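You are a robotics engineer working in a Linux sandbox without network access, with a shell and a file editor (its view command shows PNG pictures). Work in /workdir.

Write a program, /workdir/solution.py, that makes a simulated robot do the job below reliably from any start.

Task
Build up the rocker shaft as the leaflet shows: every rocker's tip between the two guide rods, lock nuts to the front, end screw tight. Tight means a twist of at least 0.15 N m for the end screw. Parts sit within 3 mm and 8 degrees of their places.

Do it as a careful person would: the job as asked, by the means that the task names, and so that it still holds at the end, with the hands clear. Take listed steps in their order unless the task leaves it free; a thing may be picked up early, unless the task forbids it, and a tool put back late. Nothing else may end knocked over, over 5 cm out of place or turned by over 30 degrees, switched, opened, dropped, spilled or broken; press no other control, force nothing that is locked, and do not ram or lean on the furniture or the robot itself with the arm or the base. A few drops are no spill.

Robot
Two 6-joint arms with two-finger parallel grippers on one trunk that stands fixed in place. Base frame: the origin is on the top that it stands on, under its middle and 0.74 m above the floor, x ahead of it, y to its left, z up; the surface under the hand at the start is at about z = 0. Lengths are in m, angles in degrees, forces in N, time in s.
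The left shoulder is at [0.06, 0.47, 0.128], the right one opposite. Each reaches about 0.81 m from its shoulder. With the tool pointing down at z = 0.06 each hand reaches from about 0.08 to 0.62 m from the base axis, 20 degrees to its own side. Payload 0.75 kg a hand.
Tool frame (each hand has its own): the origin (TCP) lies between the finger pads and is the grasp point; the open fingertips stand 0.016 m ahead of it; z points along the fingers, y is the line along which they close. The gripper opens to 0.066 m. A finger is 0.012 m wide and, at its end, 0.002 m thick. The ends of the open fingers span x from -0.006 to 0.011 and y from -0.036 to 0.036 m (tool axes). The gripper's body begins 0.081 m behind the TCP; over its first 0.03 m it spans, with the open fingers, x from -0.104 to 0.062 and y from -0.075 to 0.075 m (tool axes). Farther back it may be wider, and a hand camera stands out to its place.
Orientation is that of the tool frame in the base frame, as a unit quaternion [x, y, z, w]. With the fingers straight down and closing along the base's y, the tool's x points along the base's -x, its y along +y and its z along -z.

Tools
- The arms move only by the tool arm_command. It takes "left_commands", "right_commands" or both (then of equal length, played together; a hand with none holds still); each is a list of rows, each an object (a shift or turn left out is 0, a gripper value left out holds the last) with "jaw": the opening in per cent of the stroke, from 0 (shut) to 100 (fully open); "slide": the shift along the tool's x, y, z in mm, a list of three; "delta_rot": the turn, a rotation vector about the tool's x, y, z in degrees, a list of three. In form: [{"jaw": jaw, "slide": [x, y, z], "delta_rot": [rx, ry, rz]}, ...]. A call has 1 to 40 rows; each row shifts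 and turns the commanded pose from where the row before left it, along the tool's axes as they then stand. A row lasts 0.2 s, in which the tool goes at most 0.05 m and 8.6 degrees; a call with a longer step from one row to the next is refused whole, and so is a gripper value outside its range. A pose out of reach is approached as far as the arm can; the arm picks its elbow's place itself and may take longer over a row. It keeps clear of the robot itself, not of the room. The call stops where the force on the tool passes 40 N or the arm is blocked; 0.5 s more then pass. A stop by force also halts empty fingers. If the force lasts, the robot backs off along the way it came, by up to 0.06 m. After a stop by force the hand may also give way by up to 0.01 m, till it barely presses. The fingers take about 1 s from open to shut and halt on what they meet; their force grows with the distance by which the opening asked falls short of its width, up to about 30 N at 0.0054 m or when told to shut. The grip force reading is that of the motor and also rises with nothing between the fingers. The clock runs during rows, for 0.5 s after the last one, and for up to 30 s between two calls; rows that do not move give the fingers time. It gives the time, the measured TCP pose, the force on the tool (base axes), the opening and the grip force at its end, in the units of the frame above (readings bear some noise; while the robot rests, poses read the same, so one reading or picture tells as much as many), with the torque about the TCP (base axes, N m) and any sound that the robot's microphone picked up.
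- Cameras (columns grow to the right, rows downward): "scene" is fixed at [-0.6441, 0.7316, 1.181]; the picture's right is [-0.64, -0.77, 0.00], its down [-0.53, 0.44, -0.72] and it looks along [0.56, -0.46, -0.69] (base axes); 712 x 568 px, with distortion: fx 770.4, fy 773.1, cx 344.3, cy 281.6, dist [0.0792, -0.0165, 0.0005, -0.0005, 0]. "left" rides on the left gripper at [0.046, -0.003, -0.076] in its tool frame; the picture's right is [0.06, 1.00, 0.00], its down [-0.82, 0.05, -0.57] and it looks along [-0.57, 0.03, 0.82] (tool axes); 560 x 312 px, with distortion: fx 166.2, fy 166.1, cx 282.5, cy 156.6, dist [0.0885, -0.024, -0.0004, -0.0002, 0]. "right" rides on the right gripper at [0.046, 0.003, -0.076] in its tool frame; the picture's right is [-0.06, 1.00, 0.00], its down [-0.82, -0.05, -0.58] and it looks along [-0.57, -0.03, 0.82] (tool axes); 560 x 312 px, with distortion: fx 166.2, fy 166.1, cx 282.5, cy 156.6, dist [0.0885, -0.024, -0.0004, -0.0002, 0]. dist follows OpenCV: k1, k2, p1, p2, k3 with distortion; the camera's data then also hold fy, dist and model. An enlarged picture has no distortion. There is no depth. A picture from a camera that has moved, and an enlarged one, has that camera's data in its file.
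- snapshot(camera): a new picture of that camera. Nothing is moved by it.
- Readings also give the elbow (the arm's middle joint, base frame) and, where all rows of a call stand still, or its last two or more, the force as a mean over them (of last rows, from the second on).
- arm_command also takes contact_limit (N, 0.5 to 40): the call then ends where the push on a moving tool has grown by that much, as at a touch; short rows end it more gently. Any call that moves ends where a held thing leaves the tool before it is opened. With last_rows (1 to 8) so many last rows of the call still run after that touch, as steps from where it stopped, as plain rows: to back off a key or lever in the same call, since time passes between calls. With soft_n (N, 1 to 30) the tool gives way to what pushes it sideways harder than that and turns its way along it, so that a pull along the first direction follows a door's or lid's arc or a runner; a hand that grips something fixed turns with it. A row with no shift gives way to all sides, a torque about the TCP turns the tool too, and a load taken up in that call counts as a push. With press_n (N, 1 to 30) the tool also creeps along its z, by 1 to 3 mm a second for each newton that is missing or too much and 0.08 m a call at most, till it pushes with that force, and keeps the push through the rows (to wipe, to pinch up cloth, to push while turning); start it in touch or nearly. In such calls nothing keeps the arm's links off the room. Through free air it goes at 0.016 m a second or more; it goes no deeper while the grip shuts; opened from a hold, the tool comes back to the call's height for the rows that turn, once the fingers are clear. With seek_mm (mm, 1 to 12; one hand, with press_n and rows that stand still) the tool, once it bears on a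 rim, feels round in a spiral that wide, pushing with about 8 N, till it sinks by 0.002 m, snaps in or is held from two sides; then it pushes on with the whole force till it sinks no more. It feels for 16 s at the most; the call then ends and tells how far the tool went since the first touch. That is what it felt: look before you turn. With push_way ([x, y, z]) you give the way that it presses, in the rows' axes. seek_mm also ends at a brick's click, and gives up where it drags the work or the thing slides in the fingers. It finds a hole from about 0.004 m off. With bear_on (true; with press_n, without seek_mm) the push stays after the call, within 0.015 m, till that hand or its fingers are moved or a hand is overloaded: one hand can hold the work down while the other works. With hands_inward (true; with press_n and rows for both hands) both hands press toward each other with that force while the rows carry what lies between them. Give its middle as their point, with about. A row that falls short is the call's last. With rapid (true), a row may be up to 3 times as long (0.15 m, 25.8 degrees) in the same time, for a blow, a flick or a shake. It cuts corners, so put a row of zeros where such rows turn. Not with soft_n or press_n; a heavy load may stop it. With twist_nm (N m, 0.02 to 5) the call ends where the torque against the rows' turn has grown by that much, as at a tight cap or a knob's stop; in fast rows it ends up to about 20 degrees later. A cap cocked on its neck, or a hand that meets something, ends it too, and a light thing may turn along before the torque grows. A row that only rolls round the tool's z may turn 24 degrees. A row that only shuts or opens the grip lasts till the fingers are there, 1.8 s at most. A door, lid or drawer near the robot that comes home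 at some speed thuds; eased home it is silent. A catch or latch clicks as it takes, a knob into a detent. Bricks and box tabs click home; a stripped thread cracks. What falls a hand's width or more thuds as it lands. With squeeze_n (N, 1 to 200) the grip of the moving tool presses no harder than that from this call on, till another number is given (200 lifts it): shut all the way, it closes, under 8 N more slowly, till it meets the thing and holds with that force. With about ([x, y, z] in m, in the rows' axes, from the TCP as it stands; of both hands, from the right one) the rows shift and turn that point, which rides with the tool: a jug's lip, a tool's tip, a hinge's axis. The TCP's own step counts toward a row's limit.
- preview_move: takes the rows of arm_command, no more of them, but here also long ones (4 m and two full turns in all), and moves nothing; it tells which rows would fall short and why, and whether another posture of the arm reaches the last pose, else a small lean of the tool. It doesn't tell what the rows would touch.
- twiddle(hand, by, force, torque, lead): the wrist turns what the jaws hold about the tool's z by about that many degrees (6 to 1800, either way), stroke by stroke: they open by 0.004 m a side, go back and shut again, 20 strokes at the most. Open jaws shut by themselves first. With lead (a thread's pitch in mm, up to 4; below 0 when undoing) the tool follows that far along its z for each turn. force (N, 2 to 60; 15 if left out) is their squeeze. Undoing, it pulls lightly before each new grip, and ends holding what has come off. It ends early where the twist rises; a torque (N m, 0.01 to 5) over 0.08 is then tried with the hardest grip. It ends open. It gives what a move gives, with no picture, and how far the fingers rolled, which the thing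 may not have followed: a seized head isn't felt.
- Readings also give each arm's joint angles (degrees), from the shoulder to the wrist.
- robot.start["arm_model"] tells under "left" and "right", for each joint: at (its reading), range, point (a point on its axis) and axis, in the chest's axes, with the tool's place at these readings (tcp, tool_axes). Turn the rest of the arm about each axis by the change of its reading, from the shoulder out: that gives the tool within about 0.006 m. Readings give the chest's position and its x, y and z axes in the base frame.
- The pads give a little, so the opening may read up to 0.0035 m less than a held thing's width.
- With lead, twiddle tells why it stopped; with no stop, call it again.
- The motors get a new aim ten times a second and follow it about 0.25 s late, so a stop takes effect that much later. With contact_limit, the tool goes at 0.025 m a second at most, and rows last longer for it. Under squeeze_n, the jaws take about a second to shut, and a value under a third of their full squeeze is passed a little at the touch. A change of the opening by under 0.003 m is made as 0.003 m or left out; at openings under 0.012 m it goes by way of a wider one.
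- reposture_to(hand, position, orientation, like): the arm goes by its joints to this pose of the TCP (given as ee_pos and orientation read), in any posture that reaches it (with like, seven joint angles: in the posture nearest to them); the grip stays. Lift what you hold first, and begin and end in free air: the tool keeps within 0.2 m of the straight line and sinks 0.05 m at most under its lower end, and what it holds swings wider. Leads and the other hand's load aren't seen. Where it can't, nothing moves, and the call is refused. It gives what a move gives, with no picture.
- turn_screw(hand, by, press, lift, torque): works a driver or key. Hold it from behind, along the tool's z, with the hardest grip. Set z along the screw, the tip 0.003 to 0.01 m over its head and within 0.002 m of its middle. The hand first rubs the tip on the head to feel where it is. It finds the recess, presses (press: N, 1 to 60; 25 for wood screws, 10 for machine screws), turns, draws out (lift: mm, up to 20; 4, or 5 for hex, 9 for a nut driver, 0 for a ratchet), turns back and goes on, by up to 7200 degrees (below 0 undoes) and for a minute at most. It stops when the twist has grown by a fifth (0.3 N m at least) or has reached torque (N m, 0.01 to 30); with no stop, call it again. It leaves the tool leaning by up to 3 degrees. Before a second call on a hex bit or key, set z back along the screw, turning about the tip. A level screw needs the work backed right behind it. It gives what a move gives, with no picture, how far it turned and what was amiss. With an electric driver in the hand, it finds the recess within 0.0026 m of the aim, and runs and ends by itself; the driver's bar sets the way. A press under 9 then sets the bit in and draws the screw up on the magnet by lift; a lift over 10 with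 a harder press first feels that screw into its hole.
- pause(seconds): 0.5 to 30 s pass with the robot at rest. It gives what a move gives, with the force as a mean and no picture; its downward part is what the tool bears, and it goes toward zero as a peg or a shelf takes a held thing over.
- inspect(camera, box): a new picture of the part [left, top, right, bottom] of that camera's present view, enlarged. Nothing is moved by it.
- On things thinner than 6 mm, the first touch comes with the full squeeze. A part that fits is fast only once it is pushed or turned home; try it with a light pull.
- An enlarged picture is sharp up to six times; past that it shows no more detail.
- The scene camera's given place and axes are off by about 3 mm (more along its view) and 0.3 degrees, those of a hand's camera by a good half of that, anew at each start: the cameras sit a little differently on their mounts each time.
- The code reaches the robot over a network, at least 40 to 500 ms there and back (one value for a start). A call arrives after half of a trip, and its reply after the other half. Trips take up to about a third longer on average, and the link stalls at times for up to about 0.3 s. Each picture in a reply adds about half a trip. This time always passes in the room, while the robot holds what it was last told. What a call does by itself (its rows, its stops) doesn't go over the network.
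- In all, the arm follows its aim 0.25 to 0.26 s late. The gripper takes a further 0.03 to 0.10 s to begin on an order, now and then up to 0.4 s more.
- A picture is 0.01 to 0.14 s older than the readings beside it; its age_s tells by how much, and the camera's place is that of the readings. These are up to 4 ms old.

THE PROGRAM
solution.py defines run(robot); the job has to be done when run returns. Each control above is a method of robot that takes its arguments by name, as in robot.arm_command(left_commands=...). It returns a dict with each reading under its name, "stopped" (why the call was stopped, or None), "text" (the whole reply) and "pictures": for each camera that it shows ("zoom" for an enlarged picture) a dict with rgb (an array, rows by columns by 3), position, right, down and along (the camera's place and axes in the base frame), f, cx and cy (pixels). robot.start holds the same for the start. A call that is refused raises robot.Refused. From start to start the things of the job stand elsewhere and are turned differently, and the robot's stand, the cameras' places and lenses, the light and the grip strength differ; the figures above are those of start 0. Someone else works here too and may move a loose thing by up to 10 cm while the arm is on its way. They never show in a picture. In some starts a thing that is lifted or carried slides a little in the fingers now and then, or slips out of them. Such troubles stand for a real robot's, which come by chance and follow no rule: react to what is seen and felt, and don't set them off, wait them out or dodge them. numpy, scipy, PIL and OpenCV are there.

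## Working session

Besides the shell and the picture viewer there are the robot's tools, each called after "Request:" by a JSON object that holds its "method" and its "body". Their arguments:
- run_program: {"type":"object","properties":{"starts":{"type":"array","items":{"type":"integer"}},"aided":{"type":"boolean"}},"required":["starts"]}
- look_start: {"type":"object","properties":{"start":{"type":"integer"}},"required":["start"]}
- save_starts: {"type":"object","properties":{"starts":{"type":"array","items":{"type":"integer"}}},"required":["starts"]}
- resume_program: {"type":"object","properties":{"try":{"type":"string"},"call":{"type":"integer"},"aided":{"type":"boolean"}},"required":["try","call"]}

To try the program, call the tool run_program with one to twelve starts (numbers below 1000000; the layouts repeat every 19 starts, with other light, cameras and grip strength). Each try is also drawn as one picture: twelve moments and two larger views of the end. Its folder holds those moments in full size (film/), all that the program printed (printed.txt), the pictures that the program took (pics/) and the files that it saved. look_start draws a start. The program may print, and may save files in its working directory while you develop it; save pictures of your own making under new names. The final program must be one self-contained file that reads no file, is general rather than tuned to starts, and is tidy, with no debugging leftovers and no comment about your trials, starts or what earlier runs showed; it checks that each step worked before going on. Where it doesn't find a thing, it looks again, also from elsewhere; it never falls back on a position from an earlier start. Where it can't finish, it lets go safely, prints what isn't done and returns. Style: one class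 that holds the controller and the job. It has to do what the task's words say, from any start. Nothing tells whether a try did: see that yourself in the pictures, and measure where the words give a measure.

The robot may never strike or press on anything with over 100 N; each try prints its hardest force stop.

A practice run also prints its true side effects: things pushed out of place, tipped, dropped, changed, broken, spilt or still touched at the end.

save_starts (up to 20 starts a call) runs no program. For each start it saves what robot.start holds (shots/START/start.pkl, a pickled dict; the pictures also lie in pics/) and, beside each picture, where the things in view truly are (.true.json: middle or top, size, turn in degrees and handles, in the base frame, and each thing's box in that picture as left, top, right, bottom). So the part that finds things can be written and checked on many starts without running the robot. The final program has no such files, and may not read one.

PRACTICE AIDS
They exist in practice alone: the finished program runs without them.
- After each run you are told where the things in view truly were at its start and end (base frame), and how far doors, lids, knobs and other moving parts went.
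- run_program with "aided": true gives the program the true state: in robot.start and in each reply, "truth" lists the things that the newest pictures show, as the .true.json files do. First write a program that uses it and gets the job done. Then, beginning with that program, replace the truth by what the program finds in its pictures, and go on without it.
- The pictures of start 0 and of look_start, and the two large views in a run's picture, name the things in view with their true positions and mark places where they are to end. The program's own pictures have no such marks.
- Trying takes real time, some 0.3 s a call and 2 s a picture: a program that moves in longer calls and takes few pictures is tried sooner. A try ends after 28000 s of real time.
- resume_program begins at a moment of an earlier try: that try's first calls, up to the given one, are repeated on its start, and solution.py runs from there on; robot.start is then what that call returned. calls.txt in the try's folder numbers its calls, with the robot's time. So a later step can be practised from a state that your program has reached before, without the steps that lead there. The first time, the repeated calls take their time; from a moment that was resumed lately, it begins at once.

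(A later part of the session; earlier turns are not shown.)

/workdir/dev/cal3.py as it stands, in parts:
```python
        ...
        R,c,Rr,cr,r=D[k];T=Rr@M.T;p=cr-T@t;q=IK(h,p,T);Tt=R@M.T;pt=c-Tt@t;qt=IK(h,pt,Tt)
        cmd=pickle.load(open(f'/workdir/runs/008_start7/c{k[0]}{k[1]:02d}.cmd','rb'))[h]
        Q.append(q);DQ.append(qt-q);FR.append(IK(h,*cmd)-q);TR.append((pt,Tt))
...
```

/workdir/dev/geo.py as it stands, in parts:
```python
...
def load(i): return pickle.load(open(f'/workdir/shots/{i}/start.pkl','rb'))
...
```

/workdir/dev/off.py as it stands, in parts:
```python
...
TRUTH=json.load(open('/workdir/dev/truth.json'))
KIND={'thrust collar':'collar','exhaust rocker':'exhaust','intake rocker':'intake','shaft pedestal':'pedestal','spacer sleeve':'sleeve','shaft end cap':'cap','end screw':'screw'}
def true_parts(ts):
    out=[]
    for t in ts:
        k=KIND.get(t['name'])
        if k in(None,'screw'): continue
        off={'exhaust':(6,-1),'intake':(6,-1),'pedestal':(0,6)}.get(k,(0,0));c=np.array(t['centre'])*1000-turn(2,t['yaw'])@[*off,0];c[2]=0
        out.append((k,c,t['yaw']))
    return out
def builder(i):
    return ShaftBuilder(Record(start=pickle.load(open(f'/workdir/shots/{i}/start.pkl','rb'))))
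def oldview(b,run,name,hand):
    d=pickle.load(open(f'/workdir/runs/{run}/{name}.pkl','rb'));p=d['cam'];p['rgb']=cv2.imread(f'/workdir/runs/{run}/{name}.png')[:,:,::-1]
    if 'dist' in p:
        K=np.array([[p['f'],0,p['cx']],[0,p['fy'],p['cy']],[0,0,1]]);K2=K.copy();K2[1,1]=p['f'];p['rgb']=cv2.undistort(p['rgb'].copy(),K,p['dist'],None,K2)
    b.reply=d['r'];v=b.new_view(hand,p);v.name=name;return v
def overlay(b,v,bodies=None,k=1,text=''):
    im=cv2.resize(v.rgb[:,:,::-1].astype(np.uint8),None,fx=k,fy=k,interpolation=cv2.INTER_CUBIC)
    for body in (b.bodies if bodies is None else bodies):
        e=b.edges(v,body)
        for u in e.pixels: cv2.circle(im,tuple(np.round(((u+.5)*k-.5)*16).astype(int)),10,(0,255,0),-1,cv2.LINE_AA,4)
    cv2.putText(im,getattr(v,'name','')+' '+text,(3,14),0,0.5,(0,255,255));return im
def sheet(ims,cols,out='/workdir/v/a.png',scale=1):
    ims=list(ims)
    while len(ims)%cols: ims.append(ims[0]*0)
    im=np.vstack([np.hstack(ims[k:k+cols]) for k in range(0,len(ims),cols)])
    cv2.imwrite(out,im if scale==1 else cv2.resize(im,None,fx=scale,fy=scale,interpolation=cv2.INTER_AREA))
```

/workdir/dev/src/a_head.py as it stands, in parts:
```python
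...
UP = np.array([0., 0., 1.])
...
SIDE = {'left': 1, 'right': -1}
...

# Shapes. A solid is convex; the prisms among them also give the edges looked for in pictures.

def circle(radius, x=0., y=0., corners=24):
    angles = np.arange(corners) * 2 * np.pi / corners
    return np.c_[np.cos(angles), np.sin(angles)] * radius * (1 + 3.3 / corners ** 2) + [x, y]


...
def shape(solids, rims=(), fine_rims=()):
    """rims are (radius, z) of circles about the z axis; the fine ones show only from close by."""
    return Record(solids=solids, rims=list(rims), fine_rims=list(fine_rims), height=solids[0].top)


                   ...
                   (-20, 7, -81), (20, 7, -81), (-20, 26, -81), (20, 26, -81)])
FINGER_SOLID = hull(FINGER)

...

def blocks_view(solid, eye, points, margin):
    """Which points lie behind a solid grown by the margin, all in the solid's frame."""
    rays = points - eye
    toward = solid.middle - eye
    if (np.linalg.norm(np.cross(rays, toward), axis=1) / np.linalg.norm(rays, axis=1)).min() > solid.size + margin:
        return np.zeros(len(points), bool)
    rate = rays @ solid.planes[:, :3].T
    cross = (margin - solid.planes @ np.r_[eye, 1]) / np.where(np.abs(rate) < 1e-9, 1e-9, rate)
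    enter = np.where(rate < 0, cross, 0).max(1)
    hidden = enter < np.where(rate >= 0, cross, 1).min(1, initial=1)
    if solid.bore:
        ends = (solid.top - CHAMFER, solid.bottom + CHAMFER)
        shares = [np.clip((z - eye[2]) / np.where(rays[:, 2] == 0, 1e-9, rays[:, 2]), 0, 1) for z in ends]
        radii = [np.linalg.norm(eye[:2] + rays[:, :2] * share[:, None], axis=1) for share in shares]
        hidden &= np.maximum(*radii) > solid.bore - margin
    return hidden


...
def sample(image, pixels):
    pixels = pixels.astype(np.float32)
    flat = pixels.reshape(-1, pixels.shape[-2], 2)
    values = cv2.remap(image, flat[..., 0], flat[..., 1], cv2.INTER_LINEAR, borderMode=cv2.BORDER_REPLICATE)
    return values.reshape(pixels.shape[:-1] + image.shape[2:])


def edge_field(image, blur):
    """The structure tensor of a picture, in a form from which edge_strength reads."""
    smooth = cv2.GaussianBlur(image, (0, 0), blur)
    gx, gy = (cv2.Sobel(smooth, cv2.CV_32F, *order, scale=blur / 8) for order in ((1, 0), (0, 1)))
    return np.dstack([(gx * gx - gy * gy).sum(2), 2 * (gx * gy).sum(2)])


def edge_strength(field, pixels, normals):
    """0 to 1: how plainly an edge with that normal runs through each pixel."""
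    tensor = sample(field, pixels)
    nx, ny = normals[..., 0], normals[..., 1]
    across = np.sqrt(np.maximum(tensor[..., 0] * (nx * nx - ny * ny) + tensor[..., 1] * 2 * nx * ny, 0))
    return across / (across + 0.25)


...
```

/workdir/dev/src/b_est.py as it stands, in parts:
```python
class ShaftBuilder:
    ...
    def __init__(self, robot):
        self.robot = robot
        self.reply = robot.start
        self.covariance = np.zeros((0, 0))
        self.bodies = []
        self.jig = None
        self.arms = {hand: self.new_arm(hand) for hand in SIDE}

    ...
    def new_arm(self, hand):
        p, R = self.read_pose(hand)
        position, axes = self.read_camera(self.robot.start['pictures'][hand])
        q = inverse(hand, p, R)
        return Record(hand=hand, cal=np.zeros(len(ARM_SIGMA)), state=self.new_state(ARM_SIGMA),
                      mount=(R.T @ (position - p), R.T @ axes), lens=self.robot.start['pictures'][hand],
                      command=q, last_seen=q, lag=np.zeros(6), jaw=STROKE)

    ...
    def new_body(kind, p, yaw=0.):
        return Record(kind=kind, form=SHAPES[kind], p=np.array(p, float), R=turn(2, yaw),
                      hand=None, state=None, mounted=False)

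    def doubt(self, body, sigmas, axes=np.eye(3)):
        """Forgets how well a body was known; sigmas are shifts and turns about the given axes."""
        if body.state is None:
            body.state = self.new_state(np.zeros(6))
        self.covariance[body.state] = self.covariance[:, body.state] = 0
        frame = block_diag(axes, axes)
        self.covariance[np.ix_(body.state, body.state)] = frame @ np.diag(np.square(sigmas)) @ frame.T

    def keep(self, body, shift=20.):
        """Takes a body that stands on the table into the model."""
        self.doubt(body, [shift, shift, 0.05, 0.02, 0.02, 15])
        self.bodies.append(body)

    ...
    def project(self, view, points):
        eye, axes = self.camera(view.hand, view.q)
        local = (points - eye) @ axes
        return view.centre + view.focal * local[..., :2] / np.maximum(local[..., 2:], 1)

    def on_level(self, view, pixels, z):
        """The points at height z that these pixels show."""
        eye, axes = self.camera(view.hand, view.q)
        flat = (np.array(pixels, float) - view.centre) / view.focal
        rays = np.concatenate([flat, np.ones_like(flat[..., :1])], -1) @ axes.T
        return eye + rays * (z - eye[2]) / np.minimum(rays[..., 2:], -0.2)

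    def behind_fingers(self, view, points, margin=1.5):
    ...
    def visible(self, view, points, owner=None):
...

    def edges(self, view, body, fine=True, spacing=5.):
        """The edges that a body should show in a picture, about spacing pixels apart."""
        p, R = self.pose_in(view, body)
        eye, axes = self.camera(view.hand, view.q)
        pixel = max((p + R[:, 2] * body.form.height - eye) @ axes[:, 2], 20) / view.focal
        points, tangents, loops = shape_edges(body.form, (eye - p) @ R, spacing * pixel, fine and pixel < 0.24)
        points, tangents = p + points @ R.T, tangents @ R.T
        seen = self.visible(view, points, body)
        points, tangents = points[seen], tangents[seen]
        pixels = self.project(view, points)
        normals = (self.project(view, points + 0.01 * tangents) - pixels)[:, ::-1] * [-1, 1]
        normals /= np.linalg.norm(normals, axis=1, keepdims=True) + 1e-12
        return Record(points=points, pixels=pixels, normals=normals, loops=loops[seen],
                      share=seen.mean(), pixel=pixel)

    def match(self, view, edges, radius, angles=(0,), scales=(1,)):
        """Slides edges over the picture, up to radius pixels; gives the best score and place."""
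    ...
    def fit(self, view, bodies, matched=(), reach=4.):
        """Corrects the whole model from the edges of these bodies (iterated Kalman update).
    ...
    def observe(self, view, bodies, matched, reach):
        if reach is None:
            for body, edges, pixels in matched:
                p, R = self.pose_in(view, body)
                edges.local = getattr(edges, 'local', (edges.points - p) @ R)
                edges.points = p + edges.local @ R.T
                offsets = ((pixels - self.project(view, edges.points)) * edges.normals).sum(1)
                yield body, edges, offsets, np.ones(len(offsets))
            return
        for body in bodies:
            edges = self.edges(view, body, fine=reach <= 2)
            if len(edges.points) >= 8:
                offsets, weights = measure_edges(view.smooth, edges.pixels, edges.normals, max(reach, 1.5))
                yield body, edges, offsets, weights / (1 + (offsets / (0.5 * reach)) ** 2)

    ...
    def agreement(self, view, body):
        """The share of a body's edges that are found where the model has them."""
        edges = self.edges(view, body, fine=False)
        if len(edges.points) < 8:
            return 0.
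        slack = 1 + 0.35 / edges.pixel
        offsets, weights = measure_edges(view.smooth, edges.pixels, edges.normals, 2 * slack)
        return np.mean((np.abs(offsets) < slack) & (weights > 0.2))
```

View /workdir/v/a.png

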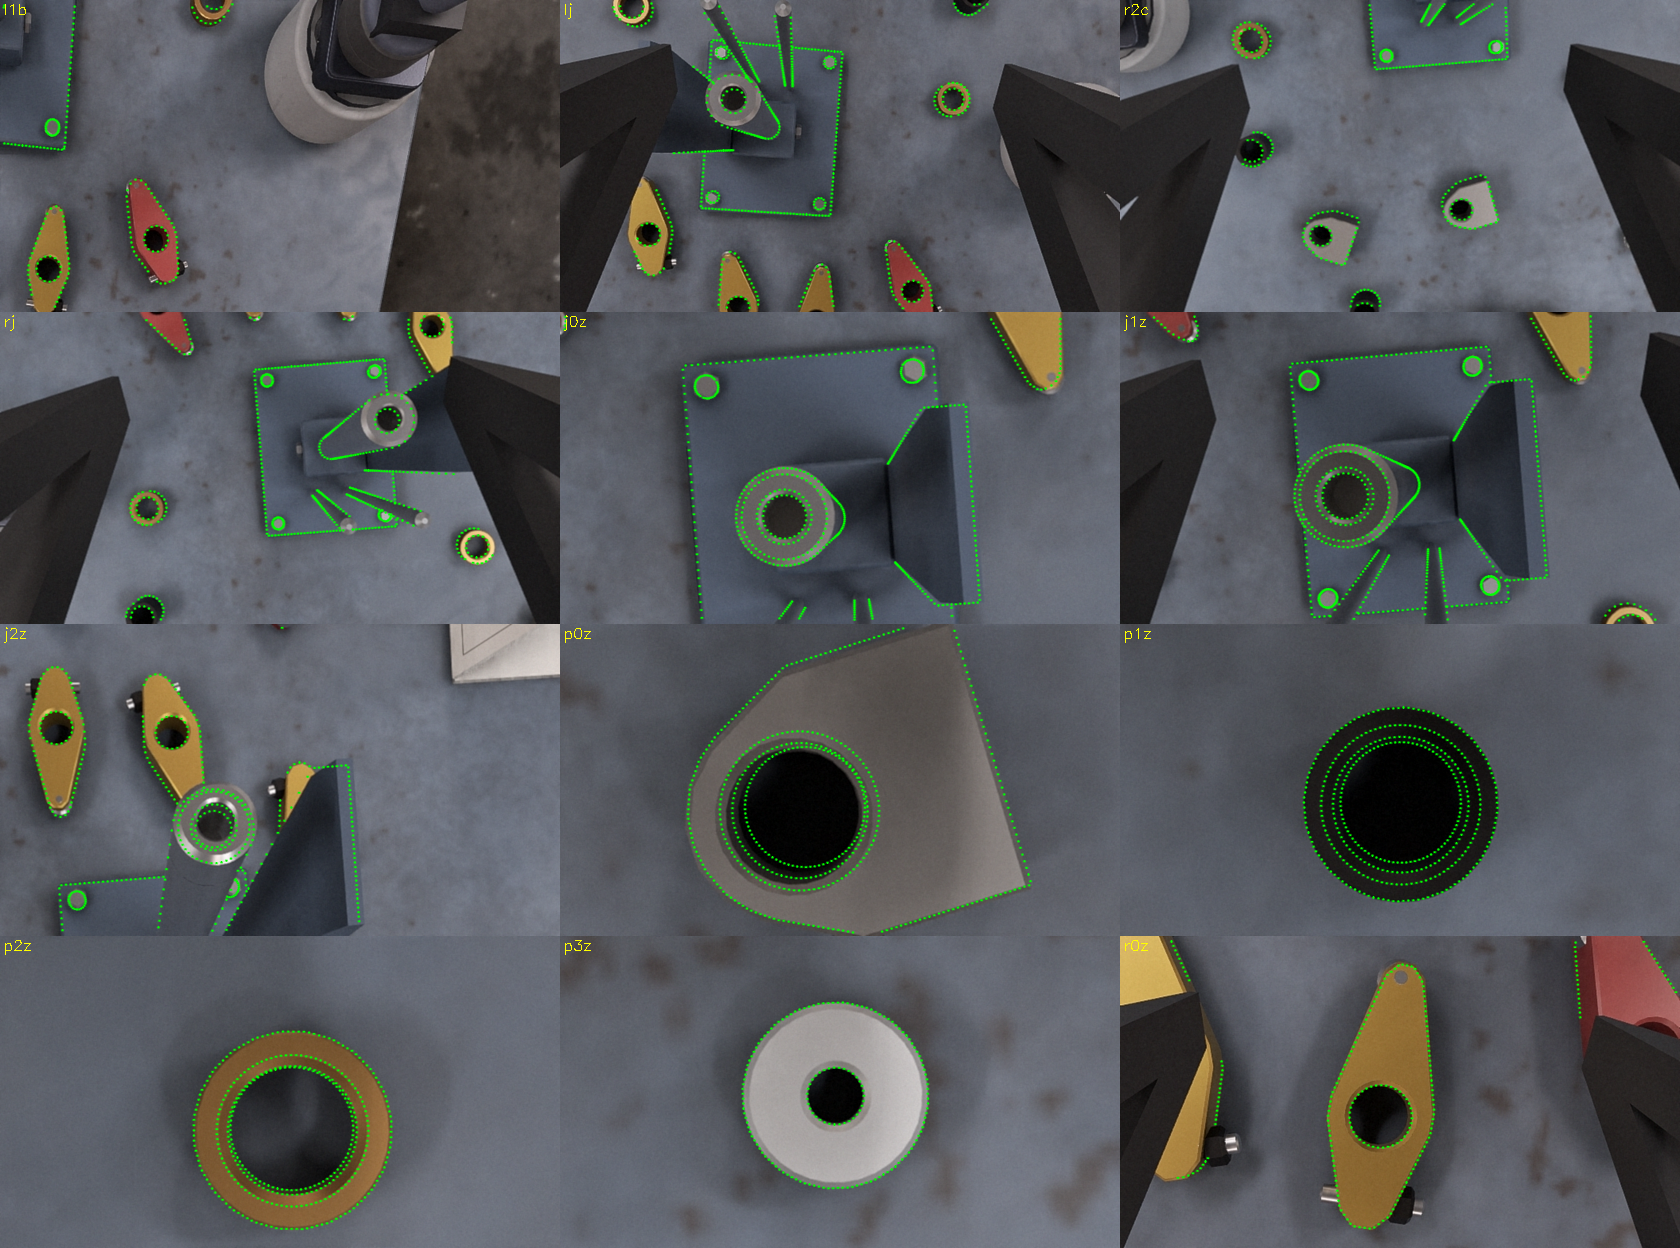

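```bash
cd /workdir/dev && cat > t2.py <<'E'
from off import *
def proposals(self,view):
    corners=self.on_level(view,view.size*[[0,0],[1,0],[0,1],[1,1]],14)[:,:2]
    low,high=np.maximum(corners.min(0),[-200,-520]),np.minimum(corners.max(0),[600,520])
    grid=np.dstack([*np.meshgrid(np.arange(low[0],high[0]),np.arange(low[1],high[1]))])
    grid=np.dstack([grid,np.full(grid.shape[:2],14.)])
    pixels=self.project(view,grid)
    field=edge_field(sample(view.smooth,pixels),1)
    cells=np.dstack(np.meshgrid(*map(np.arange,grid.shape[1::-1])))
    normals=circle(1,corners=16)
    score=np.max([np.mean([edge_strength(field,cells+r*n,n) for n in normals],0) for r in(9.7,13.5)],0)
    score*=((pixels>8)&(pixels<view.size-8)).all(2)
    peak=(score==cv2.dilate(score,np.ones((21,21))))&(score>0.4)
    return pixels[peak],score[peak]
def colour(self,view,p):
    ring=np.c_[circle(12,corners=16),np.zeros(16)]+p
    around=np.c_[np.r_[circle(30,corners=16),circle(40,corners=16)],np.zeros(32)]+p
    a,c=[np.median(sample(view.rgb,self.project(view,x)[None])[0],0)+4 for x in(ring,around)]
    l=np.log(a/c);return np.array([l.mean(),l[0]-l[1],l[1]-l[2]])
for i in(7,0,13,11):
  b=builder(i);TP=true_parts(TRUTH[str(i)])
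  for h in('left','right'):
    for n in[h[0]+s for s in('0a','0b','0c','1a','1b','1c','2a','2b','2c')]:
        v=oldview(b,f'010_start{i}',n,h);t=time.time();px,sc=proposals(b,v);out=[]
        for u,s in zip(px,sc):
            p=b.on_level(v,u,14)
            if b.behind_fingers(v,p[None])[0]: continue
            best=[]
            for k in('exhaust','pedestal','sleeve','collar','cap'):
                q=b.on_level(v,u,SHAPES[k].height)*[1,1,0];r=[]
                for y in(range(0,360,15) if k in('exhaust','pedestal') else[0]):
                    e=b.edges(v,b.new_body(k,q,y),False,4)
                    r.append((b.match(v,e,int(7/e.pixel) if len(k)!=7 and k!='pedestal' else 3,(-5,0,5) if k in('exhaust','pedestal') else (0,))[0]*(e.share>0.6),y))
                best.append((max(r)[0],k,max(r)[1]))
            s2,k,y=max(best)
            if s2>0.5:
                d,kk=min((np.linalg.norm(c[:2]-p[:2]),kk) for kk,c,_ in TP)
                print(i,n,f'{s:.2f}',k[:3],np.array([x[0] for x in best]),colour(b,v,p),kk[:3],int(d))
E
timeout 550 python3 t2.py > t2.out; wc -l t2.out; sort -k4,4 t2.out | awk 'NR%3==0' | head -90
```

```text
282 t2.out
0 l1c 0.53 cap [0.   0.   0.38 0.32 0.51] [-0.  0. -0.] int 202
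0 r2c 0.91 cap [0.44 0.44 0.66 0.64 0.89] [0.64 0.06 0.1 ] cap 12
11 l0c 0.75 cap [0.   0.   0.   0.   0.51] [ 0.33 -0.11 -0.14] exh 209
11 l2b 0.42 cap [0.34 0.34 0.   0.   0.62] [0.45 0.11 0.1 ] int 80
13 l0b 0.88 cap [0.35 0.39 0.64 0.6  0.79] [0.46 0.07 0.09] cap 27
13 l1c 0.89 cap [0.45 0.44 0.67 0.64 0.87] [0.51 0.06 0.08] cap 23
7 l0a 0.64 cap [0.41 0.46 0.45 0.43 0.51] [0.01 0.   0.  ] exh 219
7 r0b 0.73 cap [0.43 0.5  0.53 0.51 0.56] [0.09 0.01 0.11] sle 95
0 l0b 0.61 col [0.44 0.47 0.47 0.51 0.44] [-0.11  0.28  0.58] int 26
0 l2b 0.86 col [0.46 0.48 0.75 0.81 0.66] [-0.1   0.34  0.58] col 14
0 l2c 0.72 col [0.71 0.72 0.75 0.76 0.62] [0.28 0.23 0.66] int 7
0 r1a 0.82 col [0.44 0.49 0.76 0.81 0.63] [-0.33  0.36  0.6 ] col 22
0 r1c 0.82 col [0.43 0.5  0.49 0.53 0.51] [0.06 0.09 0.17] sle 197
11 l0a 0.70 col [0.45 0.46 0.48 0.53 0.45] [-0.01 -0.02  0.  ] int 284
11 l0b 0.67 col [0.49 0.48 0.48 0.53 0.42] [-0.53  0.12  0.48] int 59
11 l2a 0.84 col [0.53 0.53 0.79 0.81 0.61] [-0.07  0.33  0.48] col 33
11 r0a 0.77 col [0.37 0.45 0.5  0.51 0.46] [-0.08  0.02  0.  ] sle 89
11 r1a 0.87 col [0.47 0.47 0.66 0.72 0.66] [-0.09  0.36  0.59] col 56
11 r2a 0.86 col [0.58 0.72 0.8  0.82 0.61] [-0.12  0.37  0.55] col 39
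13 l0a 0.78 col [0.45 0.5  0.72 0.78 0.61] [-0.24  0.33  0.56] col 38
13 l1b 0.82 col [0.56 0.59 0.78 0.79 0.64] [-0.14  0.36  0.54] col 26
13 l2c 0.84 col [0.47 0.55 0.81 0.81 0.64] [-0.05  0.33  0.53] col 20
7 l0a 0.61 col [0.47 0.48 0.51 0.51 0.42] [-0.44  0.22  0.25] int 43
7 l0b 0.61 col [0.44 0.46 0.49 0.5  0.42] [-0.33  0.31  0.04] exh 42
7 l1b 0.53 col [0.37 0.36 0.63 0.68 0.55] [-0.41  0.03  0.13] col 38
7 l2b 0.89 col [0.45 0.51 0.81 0.85 0.68] [0.14 0.3  0.55] col 26
7 r1c 0.78 col [0.42 0.5  0.5  0.54 0.52] [ 0.04 -0.03  0.17] sle 120
7 r2c 0.84 col [0.55 0.55 0.78 0.81 0.63] [-0.09  0.34  0.56] col 27
0 l0b 0.56 exh [0.55 0.47 0.43 0.43 0.4 ] [-0.21  0.43  0.07] exh 19
0 l0b 0.89 exh [0.83 0.61 0.58 0.58 0.54] [0.01 0.75 0.11] exh 2
0 l1a 0.93 exh [0.86 0.56 0.69 0.64 0.62] [0.39 0.18 0.67] int 7
0 l1b 0.89 exh [0.84 0.57 0.6  0.61 0.57] [-0.05  0.31  0.69] int 7
0 l1c 0.88 exh [0.83 0.6  0.6  0.6  0.56] [0.02 0.77 0.12] exh 4
0 l2c 0.87 exh [0.81 0.66 0.63 0.62 0.58] [0.07 0.77 0.12] exh 12
0 r1a 0.63 exh [0.52 0.48 0.43 0.42 0.4 ] [-0.18 -0.03 -0.06] ped 90
0 r2b 0.91 exh [0.76 0.55 0.58 0.59 0.6 ] [0.14 0.27 0.73] int 14
11 l0b 0.92 exh [0.73 0.63 0.6  0.66 0.63] [0.42 0.18 0.67] int 39
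11 l0c 0.91 exh [0.85 0.57 0.59 0.58 0.6 ] [0.   0.76 0.12] exh 28
11 l1b 0.93 exh [0.77 0.66 0.65 0.68 0.61] [0.45 0.18 0.62] int 35
11 l1c 0.90 exh [0.81 0.59 0.61 0.6  0.58] [0.01 0.75 0.11] exh 31
11 l2c 0.92 exh [0.84 0.6  0.65 0.62 0.6 ] [-0.02  0.29  0.7 ] int 28
11 r2b 0.91 exh [0.84 0.58 0.58 0.56 0.55] [0.22 0.27 0.69] int 35
13 r0a 0.89 exh [0.78 0.58 0.6  0.6  0.59] [0.03 0.72 0.11] exh 17
13 r0a 0.93 exh [0.78 0.59 0.58 0.63 0.58] [0.36 0.21 0.57] int 19
13 r1a 0.52 exh [0.54 0.47 0.43 0.38 0.37] [-0.25  0.21  0.25] int 6
13 r1b 0.53 exh [0.51 0.5  0.43 0.42 0.37] [-0.1   0.26  0.38] int 5
13 r1c 0.89 exh [0.79 0.58 0.62 0.63 0.59] [0.02 0.76 0.11] exh 19
13 r2c 0.88 exh [0.81 0.57 0.63 0.62 0.64] [-0.09  0.77  0.15] exh 22
13 r2c 0.91 exh [0.86 0.61 0.6  0.59 0.58] [0.03 0.28 0.76] int 20
7 l0a 0.89 exh [0.8  0.58 0.61 0.62 0.6 ] [0.17 0.28 0.73] int 23
7 l0a 0.92 exh [0.83 0.55 0.64 0.65 0.6 ] [0.23 0.2  0.64] int 21
7 l0b 0.89 exh [0.84 0.59 0.58 0.57 0.56] [-0.05  0.76  0.11] exh 20
7 l1a 0.90 exh [0.86 0.58 0.57 0.57 0.55] [0.07 0.28 0.67] int 23
7 l1b 0.90 exh [0.79 0.6  0.62 0.64 0.6 ] [0.05 0.75 0.1 ] exh 24
7 l2c 0.89 exh [0.84 0.64 0.62 0.6  0.63] [0.02 0.72 0.14] exh 25
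7 l2c 0.90 exh [0.85 0.58 0.58 0.6  0.57] [-0.01  0.32  0.75] int 23
7 r2a 0.88 exh [0.79 0.57 0.58 0.6  0.55] [0.04 0.74 0.11] exh 30
0 l1a 0.66 ped [0.41 0.51 0.4  0.43 0.44] [-0.   -0.01 -0.  ] int 274
0 l2a 0.92 ped [0.46 0.73 0.65 0.65 0.51] [0.32 0.09 0.11] ped 7
0 l2c 0.65 ped [0.47 0.55 0.47 0.47 0.47] [-0.17  0.15  0.4 ] int 27
0 r1a 0.89 ped [0.46 0.64 0.55 0.59 0.54] [0.07 0.12 0.15] ped 18
0 r1c 0.90 ped [0.59 0.77 0.63 0.65 0.51] [0.27 0.12 0.14] ped 15
0 r2c 0.93 ped [0.49 0.85 0.8  0.73 0.6 ] [0.27 0.1  0.12] ped 13
11 l0a 0.61 ped [0.5  0.54 0.45 0.49 0.48] [0.45 0.13 0.41] exh 173
11 l1c 0.45 ped [0.44 0.51 0.37 0.37 0.35] [-0.24  0.15  0.04] exh 40
11 l2a 0.92 ped [0.47 0.74 0.61 0.65 0.52] [0.26 0.09 0.12] ped 28
11 r1a 0.91 ped [0.47 0.69 0.6  0.64 0.52] [0.11 0.11 0.12] ped 43
11 r2a 0.45 ped [0.4  0.52 0.48 0.48 0.44] [0.07 0.24 0.18] exh 53
11 r2b 0.72 ped [0.53 0.83 0.8  0.76 0.62] [0.18 0.11 0.11] ped 37
11 r2c 0.91 ped [0.53 0.85 0.78 0.74 0.58] [0.24 0.1  0.1 ] ped 37
13 l0b 0.88 ped [0.48 0.7  0.61 0.63 0.52] [0.18 0.1  0.12] ped 28
13 l1b 0.49 ped [0.41 0.52 0.43 0.4  0.36] [-0.12  0.05 -0.  ] ped 4
13 l2b 0.77 ped [0.54 0.68 0.61 0.56 0.6 ] [0.68 0.06 0.11] int 62
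13 r0b 0.54 ped [0.46 0.52 0.5  0.51 0.39] [-0.26  0.15  0.04] int 4
13 r2a 0.94 ped [0.55 0.78 0.67 0.59 0.57] [0.47 0.07 0.1 ] ped 32
7 r0a 0.90 ped [0.44 0.65 0.59 0.6  0.51] [0.08 0.12 0.12] ped 20
7 r0b 0.91 ped [0.52 0.74 0.58 0.55 0.52] [0.37 0.09 0.1 ] ped 22
7 r1c 0.91 ped [0.54 0.85 0.76 0.7  0.59] [0.29 0.09 0.11] ped 18
0 l1c 0.48 sle [0.44 0.34 0.56 0.   0.5 ] [-0.7  -0.02 -0.02] exh 130
0 r0a 0.82 sle [0.35 0.38 0.83 0.74 0.76] [-1.3   0.06  0.05] sle 25
0 r1c 0.86 sle [0.44 0.49 0.81 0.8  0.69] [-1.17  0.08  0.12] sle 16
0 r2c 0.84 sle [0.42 0.5  0.85 0.82 0.69] [-1.39  0.06  0.03] sle 15
11 l0c 0.68 sle [0.51 0.52 0.59 0.54 0.55] [-0.6   0.04  0.06] exh 207
11 l2b 0.90 sle [0.4  0.45 0.84 0.76 0.67] [-0.41  0.07  0.06] sle 39
11 r1a 0.86 sle [0.48 0.49 0.77 0.65 0.62] [-0.89  0.14  0.1 ] sle 72
13 l0b 0.81 sle [0.43 0.48 0.78 0.76 0.6 ] [-0.95  0.05  0.05] sle 26
13 l1b 0.73 sle [0.52 0.6  0.79 0.77 0.59] [0.23 0.08 0.11] ped 23
13 l1c 0.88 sle [0.56 0.67 0.86 0.84 0.67] [-0.63  0.12  0.07] sle 23
13 l2c 0.90 sle [0.51 0.57 0.85 0.82 0.71] [-0.4   0.06  0.05] sle 22
13 r0c 0.56 sle [0.42 0.49 0.52 0.45 0.49] [-0.19  0.16  0.09] exh 4
```

```bash
cd /workdir/dev && python3 - <<'E'
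s=open('src/a_head.py').read()
a=s.index('# Shapes. A solid'); b=s.index('def blocks_view')
new='''# Shapes, made of convex solids.

def circle(radius, x=0., y=0., corners=24):
    angles = np.arange(corners) * 2 * np.pi / corners
    return np.c_[np.cos(angles), np.sin(angles)] * radius * (1 + 3.3 / corners ** 2) + [x, y]


def rectangle(x0, x1, y0, y1):
    return np.array([(x0, y0), (x1, y0), (x1, y1), (x0, y1)], float)


def mirrored(half):
    return np.array(half + [(x, -y) for x, y in half[::-1]], float)


def level(outline, z):
    return np.c_[outline, np.full(len(outline), float(z))]


def hull(*layers, bore=0., plain=True):
    """The solid round these points; plain: its outline shows plainly in pictures."""
    points = np.concatenate(layers).astype(float)
    mesh = ConvexHull(points)
    pairs = np.array([(face, other) for face, others in enumerate(mesh.neighbors) for other in others
                      if face < other and mesh.equations[face, :3] @ mesh.equations[other, :3] < 0.99999])
    ends = points[[np.intersect1d(*mesh.simplices[pair]) for pair in pairs]]
    low, high = points.min(0), points.max(0)
    return Record(corners=points[mesh.vertices], planes=np.unique(mesh.equations.round(6), axis=0),
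                  ends=ends, faces=mesh.equations[pairs], middle=points.mean(0), low=low, high=high,
                  size=np.linalg.norm(points - points.mean(0), axis=1).max(), bore=bore, plain=plain)


def prism(outline, bottom, top, **options):
    return hull(level(outline, bottom), level(outline, top), **options)


def shape(height, solids, rims=(), fine_rims=()):
    """rims are (radius, z) of circles about the z axis; the fine ones show only from close by."""
    return Record(height=height, solids=solids, rims=list(rims), fine_rims=list(fine_rims))


def bored(outline, height, *extras):
    return shape(height, [prism(outline, 0.3, height - 0.3, bore=BORE), *extras], [(BORE, height - CHAMFER)],
                 [(BORE + CHAMFER, height), (BORE, CHAMFER)])


BORE, CHAMFER = 9.2, 1.5
SHAFT_TOP, SEAT = 254., 38.
ROCKER = bored(mirrored([(44.2, 2), (40, 5.5), (4, 15.2), (-3, 15.2), (-28.5, 7.5), (-33.2, 3)]), 16,
               prism(rectangle(-29, -20, -17, 15), 3, 13, plain=False))
SHAPES = {
    'exhaust': ROCKER,
    'intake': ROCKER,
    'pedestal': bored(np.r_[[(19, 4), (19, 27), (-19, 27), (-19, 4)], circle(15)[14:23]], 20),
    'sleeve': bored(circle(13), 20),
    'collar': bored(circle(14), 10),
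    'cap': shape(11, [prism(circle(14), 0.5, 10.5, bore=4.3)], [(4.3, 10.2)]),
    'screw': shape(8, [prism(circle(6.5), 0, 7.6), prism(circle(4), -17.4, 0)]),
    'block': shape(36, [prism(rectangle(-30, 30, -60, 60), 0, 35.5),
                        prism(rectangle(-34, 34, 24, 46), 36, 92, plain=False)]),
    'leaflet': shape(265, [hull(level(rectangle(-210, 210, -97, 97), 0), level(rectangle(-210, 210, 35, 40), 265))]),
    # The jig's x points from the shaft to the fence; the rods stand at -y.
    'jig': shape(SHAFT_TOP, [
        hull(level(circle(9), SEAT), level(circle(9), SHAFT_TOP - 1.2), level(circle(7.8), SHAFT_TOP)),
        prism(rectangle(-55.6, 51.4, -68, 69.5), 0, 10),
        prism(rectangle(-20, 28, -20, 20), 10, SEAT, plain=False),
        hull(level(rectangle(28, 36.8, -20, 20), 10), level(rectangle(28, 36.8, -20, 20), 228),
             level(rectangle(32.6, 36.8, -20, 20), 235)),
        *[hull(level(circle(3, x, -35.7, 12), 10), level(circle(3, x, -35.7, 12), 234), [(x, -35.7, 237)])
          for x in (-13.4, 13.4)],
        *[prism(circle(4.7, x, y, 12), 10, 14) for x in (-45.7, 41.9) for y in (-58, 59.4)]],
        [(4., SHAFT_TOP - 1)], [(7.8, SHAFT_TOP), (5., SHAFT_TOP)]),
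    'trunk': shape(700, [prism(circle(56), 0, 72), prism(rectangle(-45, 40, -40, 40), 72, 135),
                         hull(level(circle(30), 100), level(circle(30, -160), 560)),
                         *[prism(circle(105, 60, y, 8), 0, 30) for y in (-470, 470)],
                         *[prism(circle(70, 60, y, 8), 30, 130) for y in (-470, 470)]]),
}
# The finger on the tool's +y side when the jaws are shut.
FINGER = hull([(-2.6, 0, 16.5), (7.8, 0, 16.5), (-2.6, 1.6, 16.5), (7.8, 1.6, 16.5),
               (-27, 7, -56), (28, 5, -50), (-27, 24, -56), (29, 24, -48),
               (-20, 7, -81), (20, 7, -81), (-20, 26, -81), (20, 26, -81)])


def along_segments(ends, lengths, spacing):
    """Points spread evenly over line segments, and the segment that each lies on."""
    total = np.cumsum(lengths)
    count = max(8, int(total[-1] / spacing))
    places = (np.arange(count) + 0.5) * total[-1] / count
    index = np.searchsorted(total, places)
    back = (total[index] - places) / lengths[index]
    return ends[index, 1] + back[:, None] * (ends[index, 0] - ends[index, 1]), index


def shape_edges(form, eye, spacing, fine):
    """Points, tangents and loop numbers of the edges that a shape shows to an eye.

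    spacing is an angle in radians. Seen from the eye, a tangent has the material on its left.
    """
    points, tangents = [], []
    for solid in form.solids:
        facing = solid.faces @ np.r_[eye, 1] > 0
        ends = solid.ends[facing[:, 0] != facing[:, 1]]
        if solid.plain and len(ends):
            rays = (ends - eye) / np.linalg.norm(ends - eye, axis=2, keepdims=True)
            sweep = np.cross(rays[:, 0], rays[:, 1])
            sides = (ends[:, 1] - ends[:, 0]) * np.sign(sweep @ (eye - solid.middle))[:, None]
            spots, index = along_segments(ends, np.linalg.norm(sweep, axis=1) + 1e-9, spacing)
            points.append(spots)
            tangents.append(sides[index] / (np.linalg.norm(sides[index], axis=1, keepdims=True) + 1e-9))
    for radius, z in form.rims + (form.fine_rims if fine else []):
        ring = circle(1, corners=max(12, int(2 * np.pi * radius / spacing / np.linalg.norm(eye - z * UP))))
        ring /= ring[0, 0]
        points.append(level(ring * radius, z))
        tangents.append(level(ring[:, ::-1] * [1, -1], 0))
    loops = np.repeat(np.arange(len(points)), [len(loop) for loop in points])
    return np.concatenate(points), np.concatenate(tangents), loops


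'''
s=s[:a]+new+s[b:]
s=s.replace("ends = (solid.top - CHAMFER, solid.bottom + CHAMFER)","ends = (solid.high[2] - 1.2, solid.low[2] + 1.2)")
s=s.replace("""    across = np.sqrt(np.maximum(tensor[..., 0] * (nx * nx - ny * ny) + tensor[..., 1] * 2 * nx * ny, 0))
    return across / (across + 0.25)""","""    across = np.maximum(tensor[..., 0] * (nx * nx - ny * ny) + tensor[..., 1] * 2 * nx * ny, 0)
    return across / (across + 0.3 ** 2)""")
open('src/a_head.py','w').write(s)
s=open('src/b_est.py').read()
s=s.replace("FINGER_SOLID","FINGER").replace("(eye - p) @ R, spacing * pixel, fine","(eye - p) @ R, spacing / view.focal, fine")
s=s.replace("def edges(self, view, body, fine=True, spacing=5.):","def edges(self, view, body, fine=False, spacing=5., heights=(-np.inf, np.inf)):")
s=s.replace("""        points, tangents = p + points @ R.T, tangents @ R.T
        seen = self.visible(view, points, body)
        points, tangents = points[seen], tangents[seen]
""","""        wanted = (points[:, 2] > heights[0]) & (points[:, 2] < heights[1])
        seen = wanted & self.visible(view, p + points @ R.T, body)
        local, points, tangents = points[seen], p + points[seen] @ R.T, tangents[seen] @ R.T
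""")
s=s.replace("""        return Record(points=points, pixels=pixels, normals=normals, loops=loops[seen],
                      share=seen.mean(), pixel=pixel)""","""        return Record(local=local, points=points, pixels=pixels, normals=normals, loops=loops[seen],
                      share=seen.sum() / max(wanted.sum(), 1), pixel=pixel)""")
s=s.replace("                edges.local = getattr(edges, 'local', (edges.points - p) @ R)\n","")
s=s.replace("self.edges(view, body, fine=False)","self.edges(view, body)")
s=s.replace("pixel = max((p + R[:, 2] * body.form.height - eye) @ axes[:, 2], 20) / view.focal","pixel = max((p + R[:, 2] * min(body.form.height, heights[1]) - eye) @ axes[:, 2], 20) / view.focal")
s=s.replace("""        self.bodies = []
        self.jig = None
""","""        self.bodies = [self.new_body('trunk', (0, 0, 0))]
        self.jig = None
""")
open('src/b_est.py','w').write(s)
s=open('off.py').read()
s=s.replace("e=b.edges(v,body)","e=b.edges(v,body,True)")
open('off.py','w').write(s)
E
cat > t1.py <<'E'
from off import *
import off
# dims: every jig solid as its own body
def start(i,cal=None):
    b=builder(i)
    for k,c,y in true_parts(TRUTH[str(i)]): b.keep(b.new_body(k,c,y),0.4)
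    return b
b=start(7)
b.arms['left'].cal[:9]=[-1.16,0.13,-0.39,3.1,0.99,1.07,0,2,-2.4]; b.arms['right'].cal[:9]=[0.28,0.38,-0.32,-0.52,-2.8,1.29,-12,0.7,-1]
J=SHAPES['jig'];subs=[]
for n,so in enumerate(J.solids):
    body=b.new_body('jig',[251.5,3.5,0]);body.form=shape(so.high[2],[so],J.rims if n==0 else[],J.fine_rims if n==0 else[]);body.kind='j%d'%n
    b.bodies.append(body)
    if so.plain: b.doubt(body,[2,2,3 if n in(0,3,4,5) else 0.01 if n==1 else 1.5,0.01,0.01,0.01]);subs.append(body)
ims=[]
L=[('010_start7',n,h) for h in('left','right') for n in [h[0]+s for s in('0b','1a','1b','1c','2a','2b','2c','j')]]+[('007_start7',n,'right') for n in('j0b','j0z','j1z','j2z','p0z','p1z','p2z','p3z')]+[('008_start7',n,'left') for n in('r0z','r1z')]
L+=[('008_start7',f'c{h[0]}{k:02d}',h) for h in('left','right') for k in range(22)]+[('008_start7','j3z',None),('008_start7','j4z',None)]
for run,n,h in L:
    if h is None:
        d=pickle.load(open(f'/workdir/runs/{run}/{n}.pkl','rb'));h=min(SIDE,key=lambda h:np.linalg.norm(np.array(d['r'][h+'_ee_pos'])-d['cam']['position']))
    v=oldview(b,run,n,h);m=[]
    for body in b.bodies[1:]:
        if body.state is None: continue
        e=b.edges(v,body)
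        if e.share>0.4 and body.kind[0]!='j':
            s,px=b.match(v,e,int(5/e.pixel));m.append((body,e,px))
    b.fit(v,[x[0] for x in m]+subs,m,reach=12 if n in('j3z','j4z') else 4)
    if n in('l1b','l1a','rj','j0z','j1z','j2z','j3z','j4z','r2a'): ims.append(overlay(b,v))
for a in b.arms.values(): print(a.cal[:15])
for s in subs: print(s.kind,s.p-subs[0].p*[1,1,0],np.sqrt(np.diag(b.covariance)[s.state[:3]]))
print(subs[0].p)
sheet(ims,3)
E
python3 t1.py
```

```text
Traceback (most recent call last):
  File "/workdir/dev/t1.py", line 28, in <module>
    if n in('l1b','l1a','rj','j0z','j1z','j2z','j3z','j4z','r2a'): ims.append(overlay(b,v))
                                                                              ~~~~~~~^^^^^
  File "/workdir/dev/off.py", line 27, in overlay
    e=b.edges(v,body,True)
  File "sol", line 464, in edges
  File "sol", line 216, in shape_edges
ValueError: need at least one array to concatenate
```

View /workdir/v/a.png

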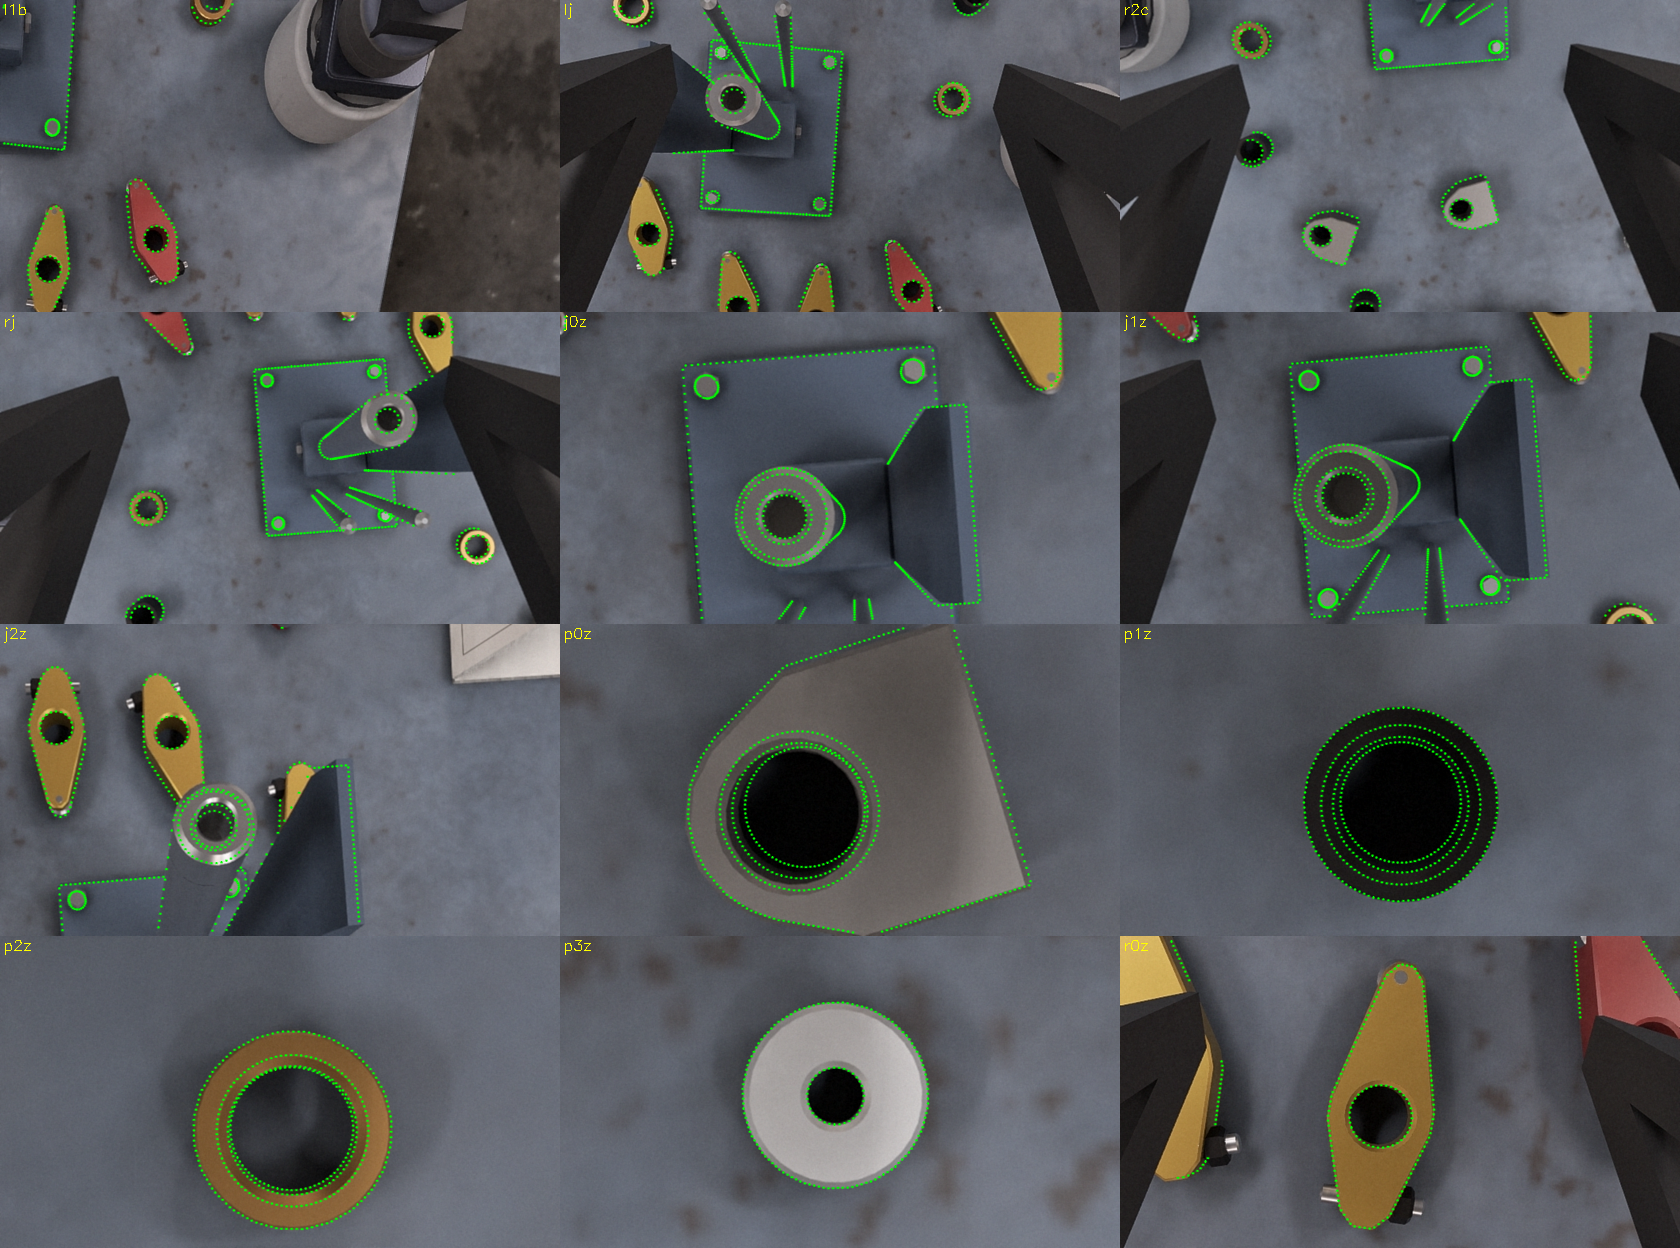

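```bash
cd /workdir/dev && sed -i "s/ims.append(overlay(b,v))/ims.append(overlay(b,v,[x for x in b.bodies if x.kind!='j2']))/" t1.py && python3 t1.py
```

```text
[-1.   -0.17 -0.38  3.06  1.11  1.22  1.1   4.24 -2.29 -0.21  0.09 -0.01  0.33  0.18 -0.41]
[  0.36   0.03  -0.14  -0.61  -3.09   1.23 -11.53   0.28  -0.67   0.05  -0.18   0.03   0.23  -0.88  -0.77]
j0 [0.   0.   2.88] [0.15 0.17 0.24]
j1 [ 1.54 -1.64  0.  ] [0.13 0.14 0.01]
j3 [0.39 0.05 3.17] [0.15 0.17 0.25]
j4 [-0.14 -0.42  3.78] [0.14 0.18 0.28]
j5 [ 0.05 -0.18  0.64] [0.15 0.19 0.34]
j6 [ 1.48 -1.63  0.  ] [2.  2.  1.5]
j7 [ 1.24 -0.65  0.08] [0.4  0.39 1.48]
j8 [ 1.48 -1.63  0.  ] [2.  2.  1.5]
j9 [ 2.08 -0.38  0.13] [0.36 0.48 1.49]
[250.02   5.13   2.88]
```

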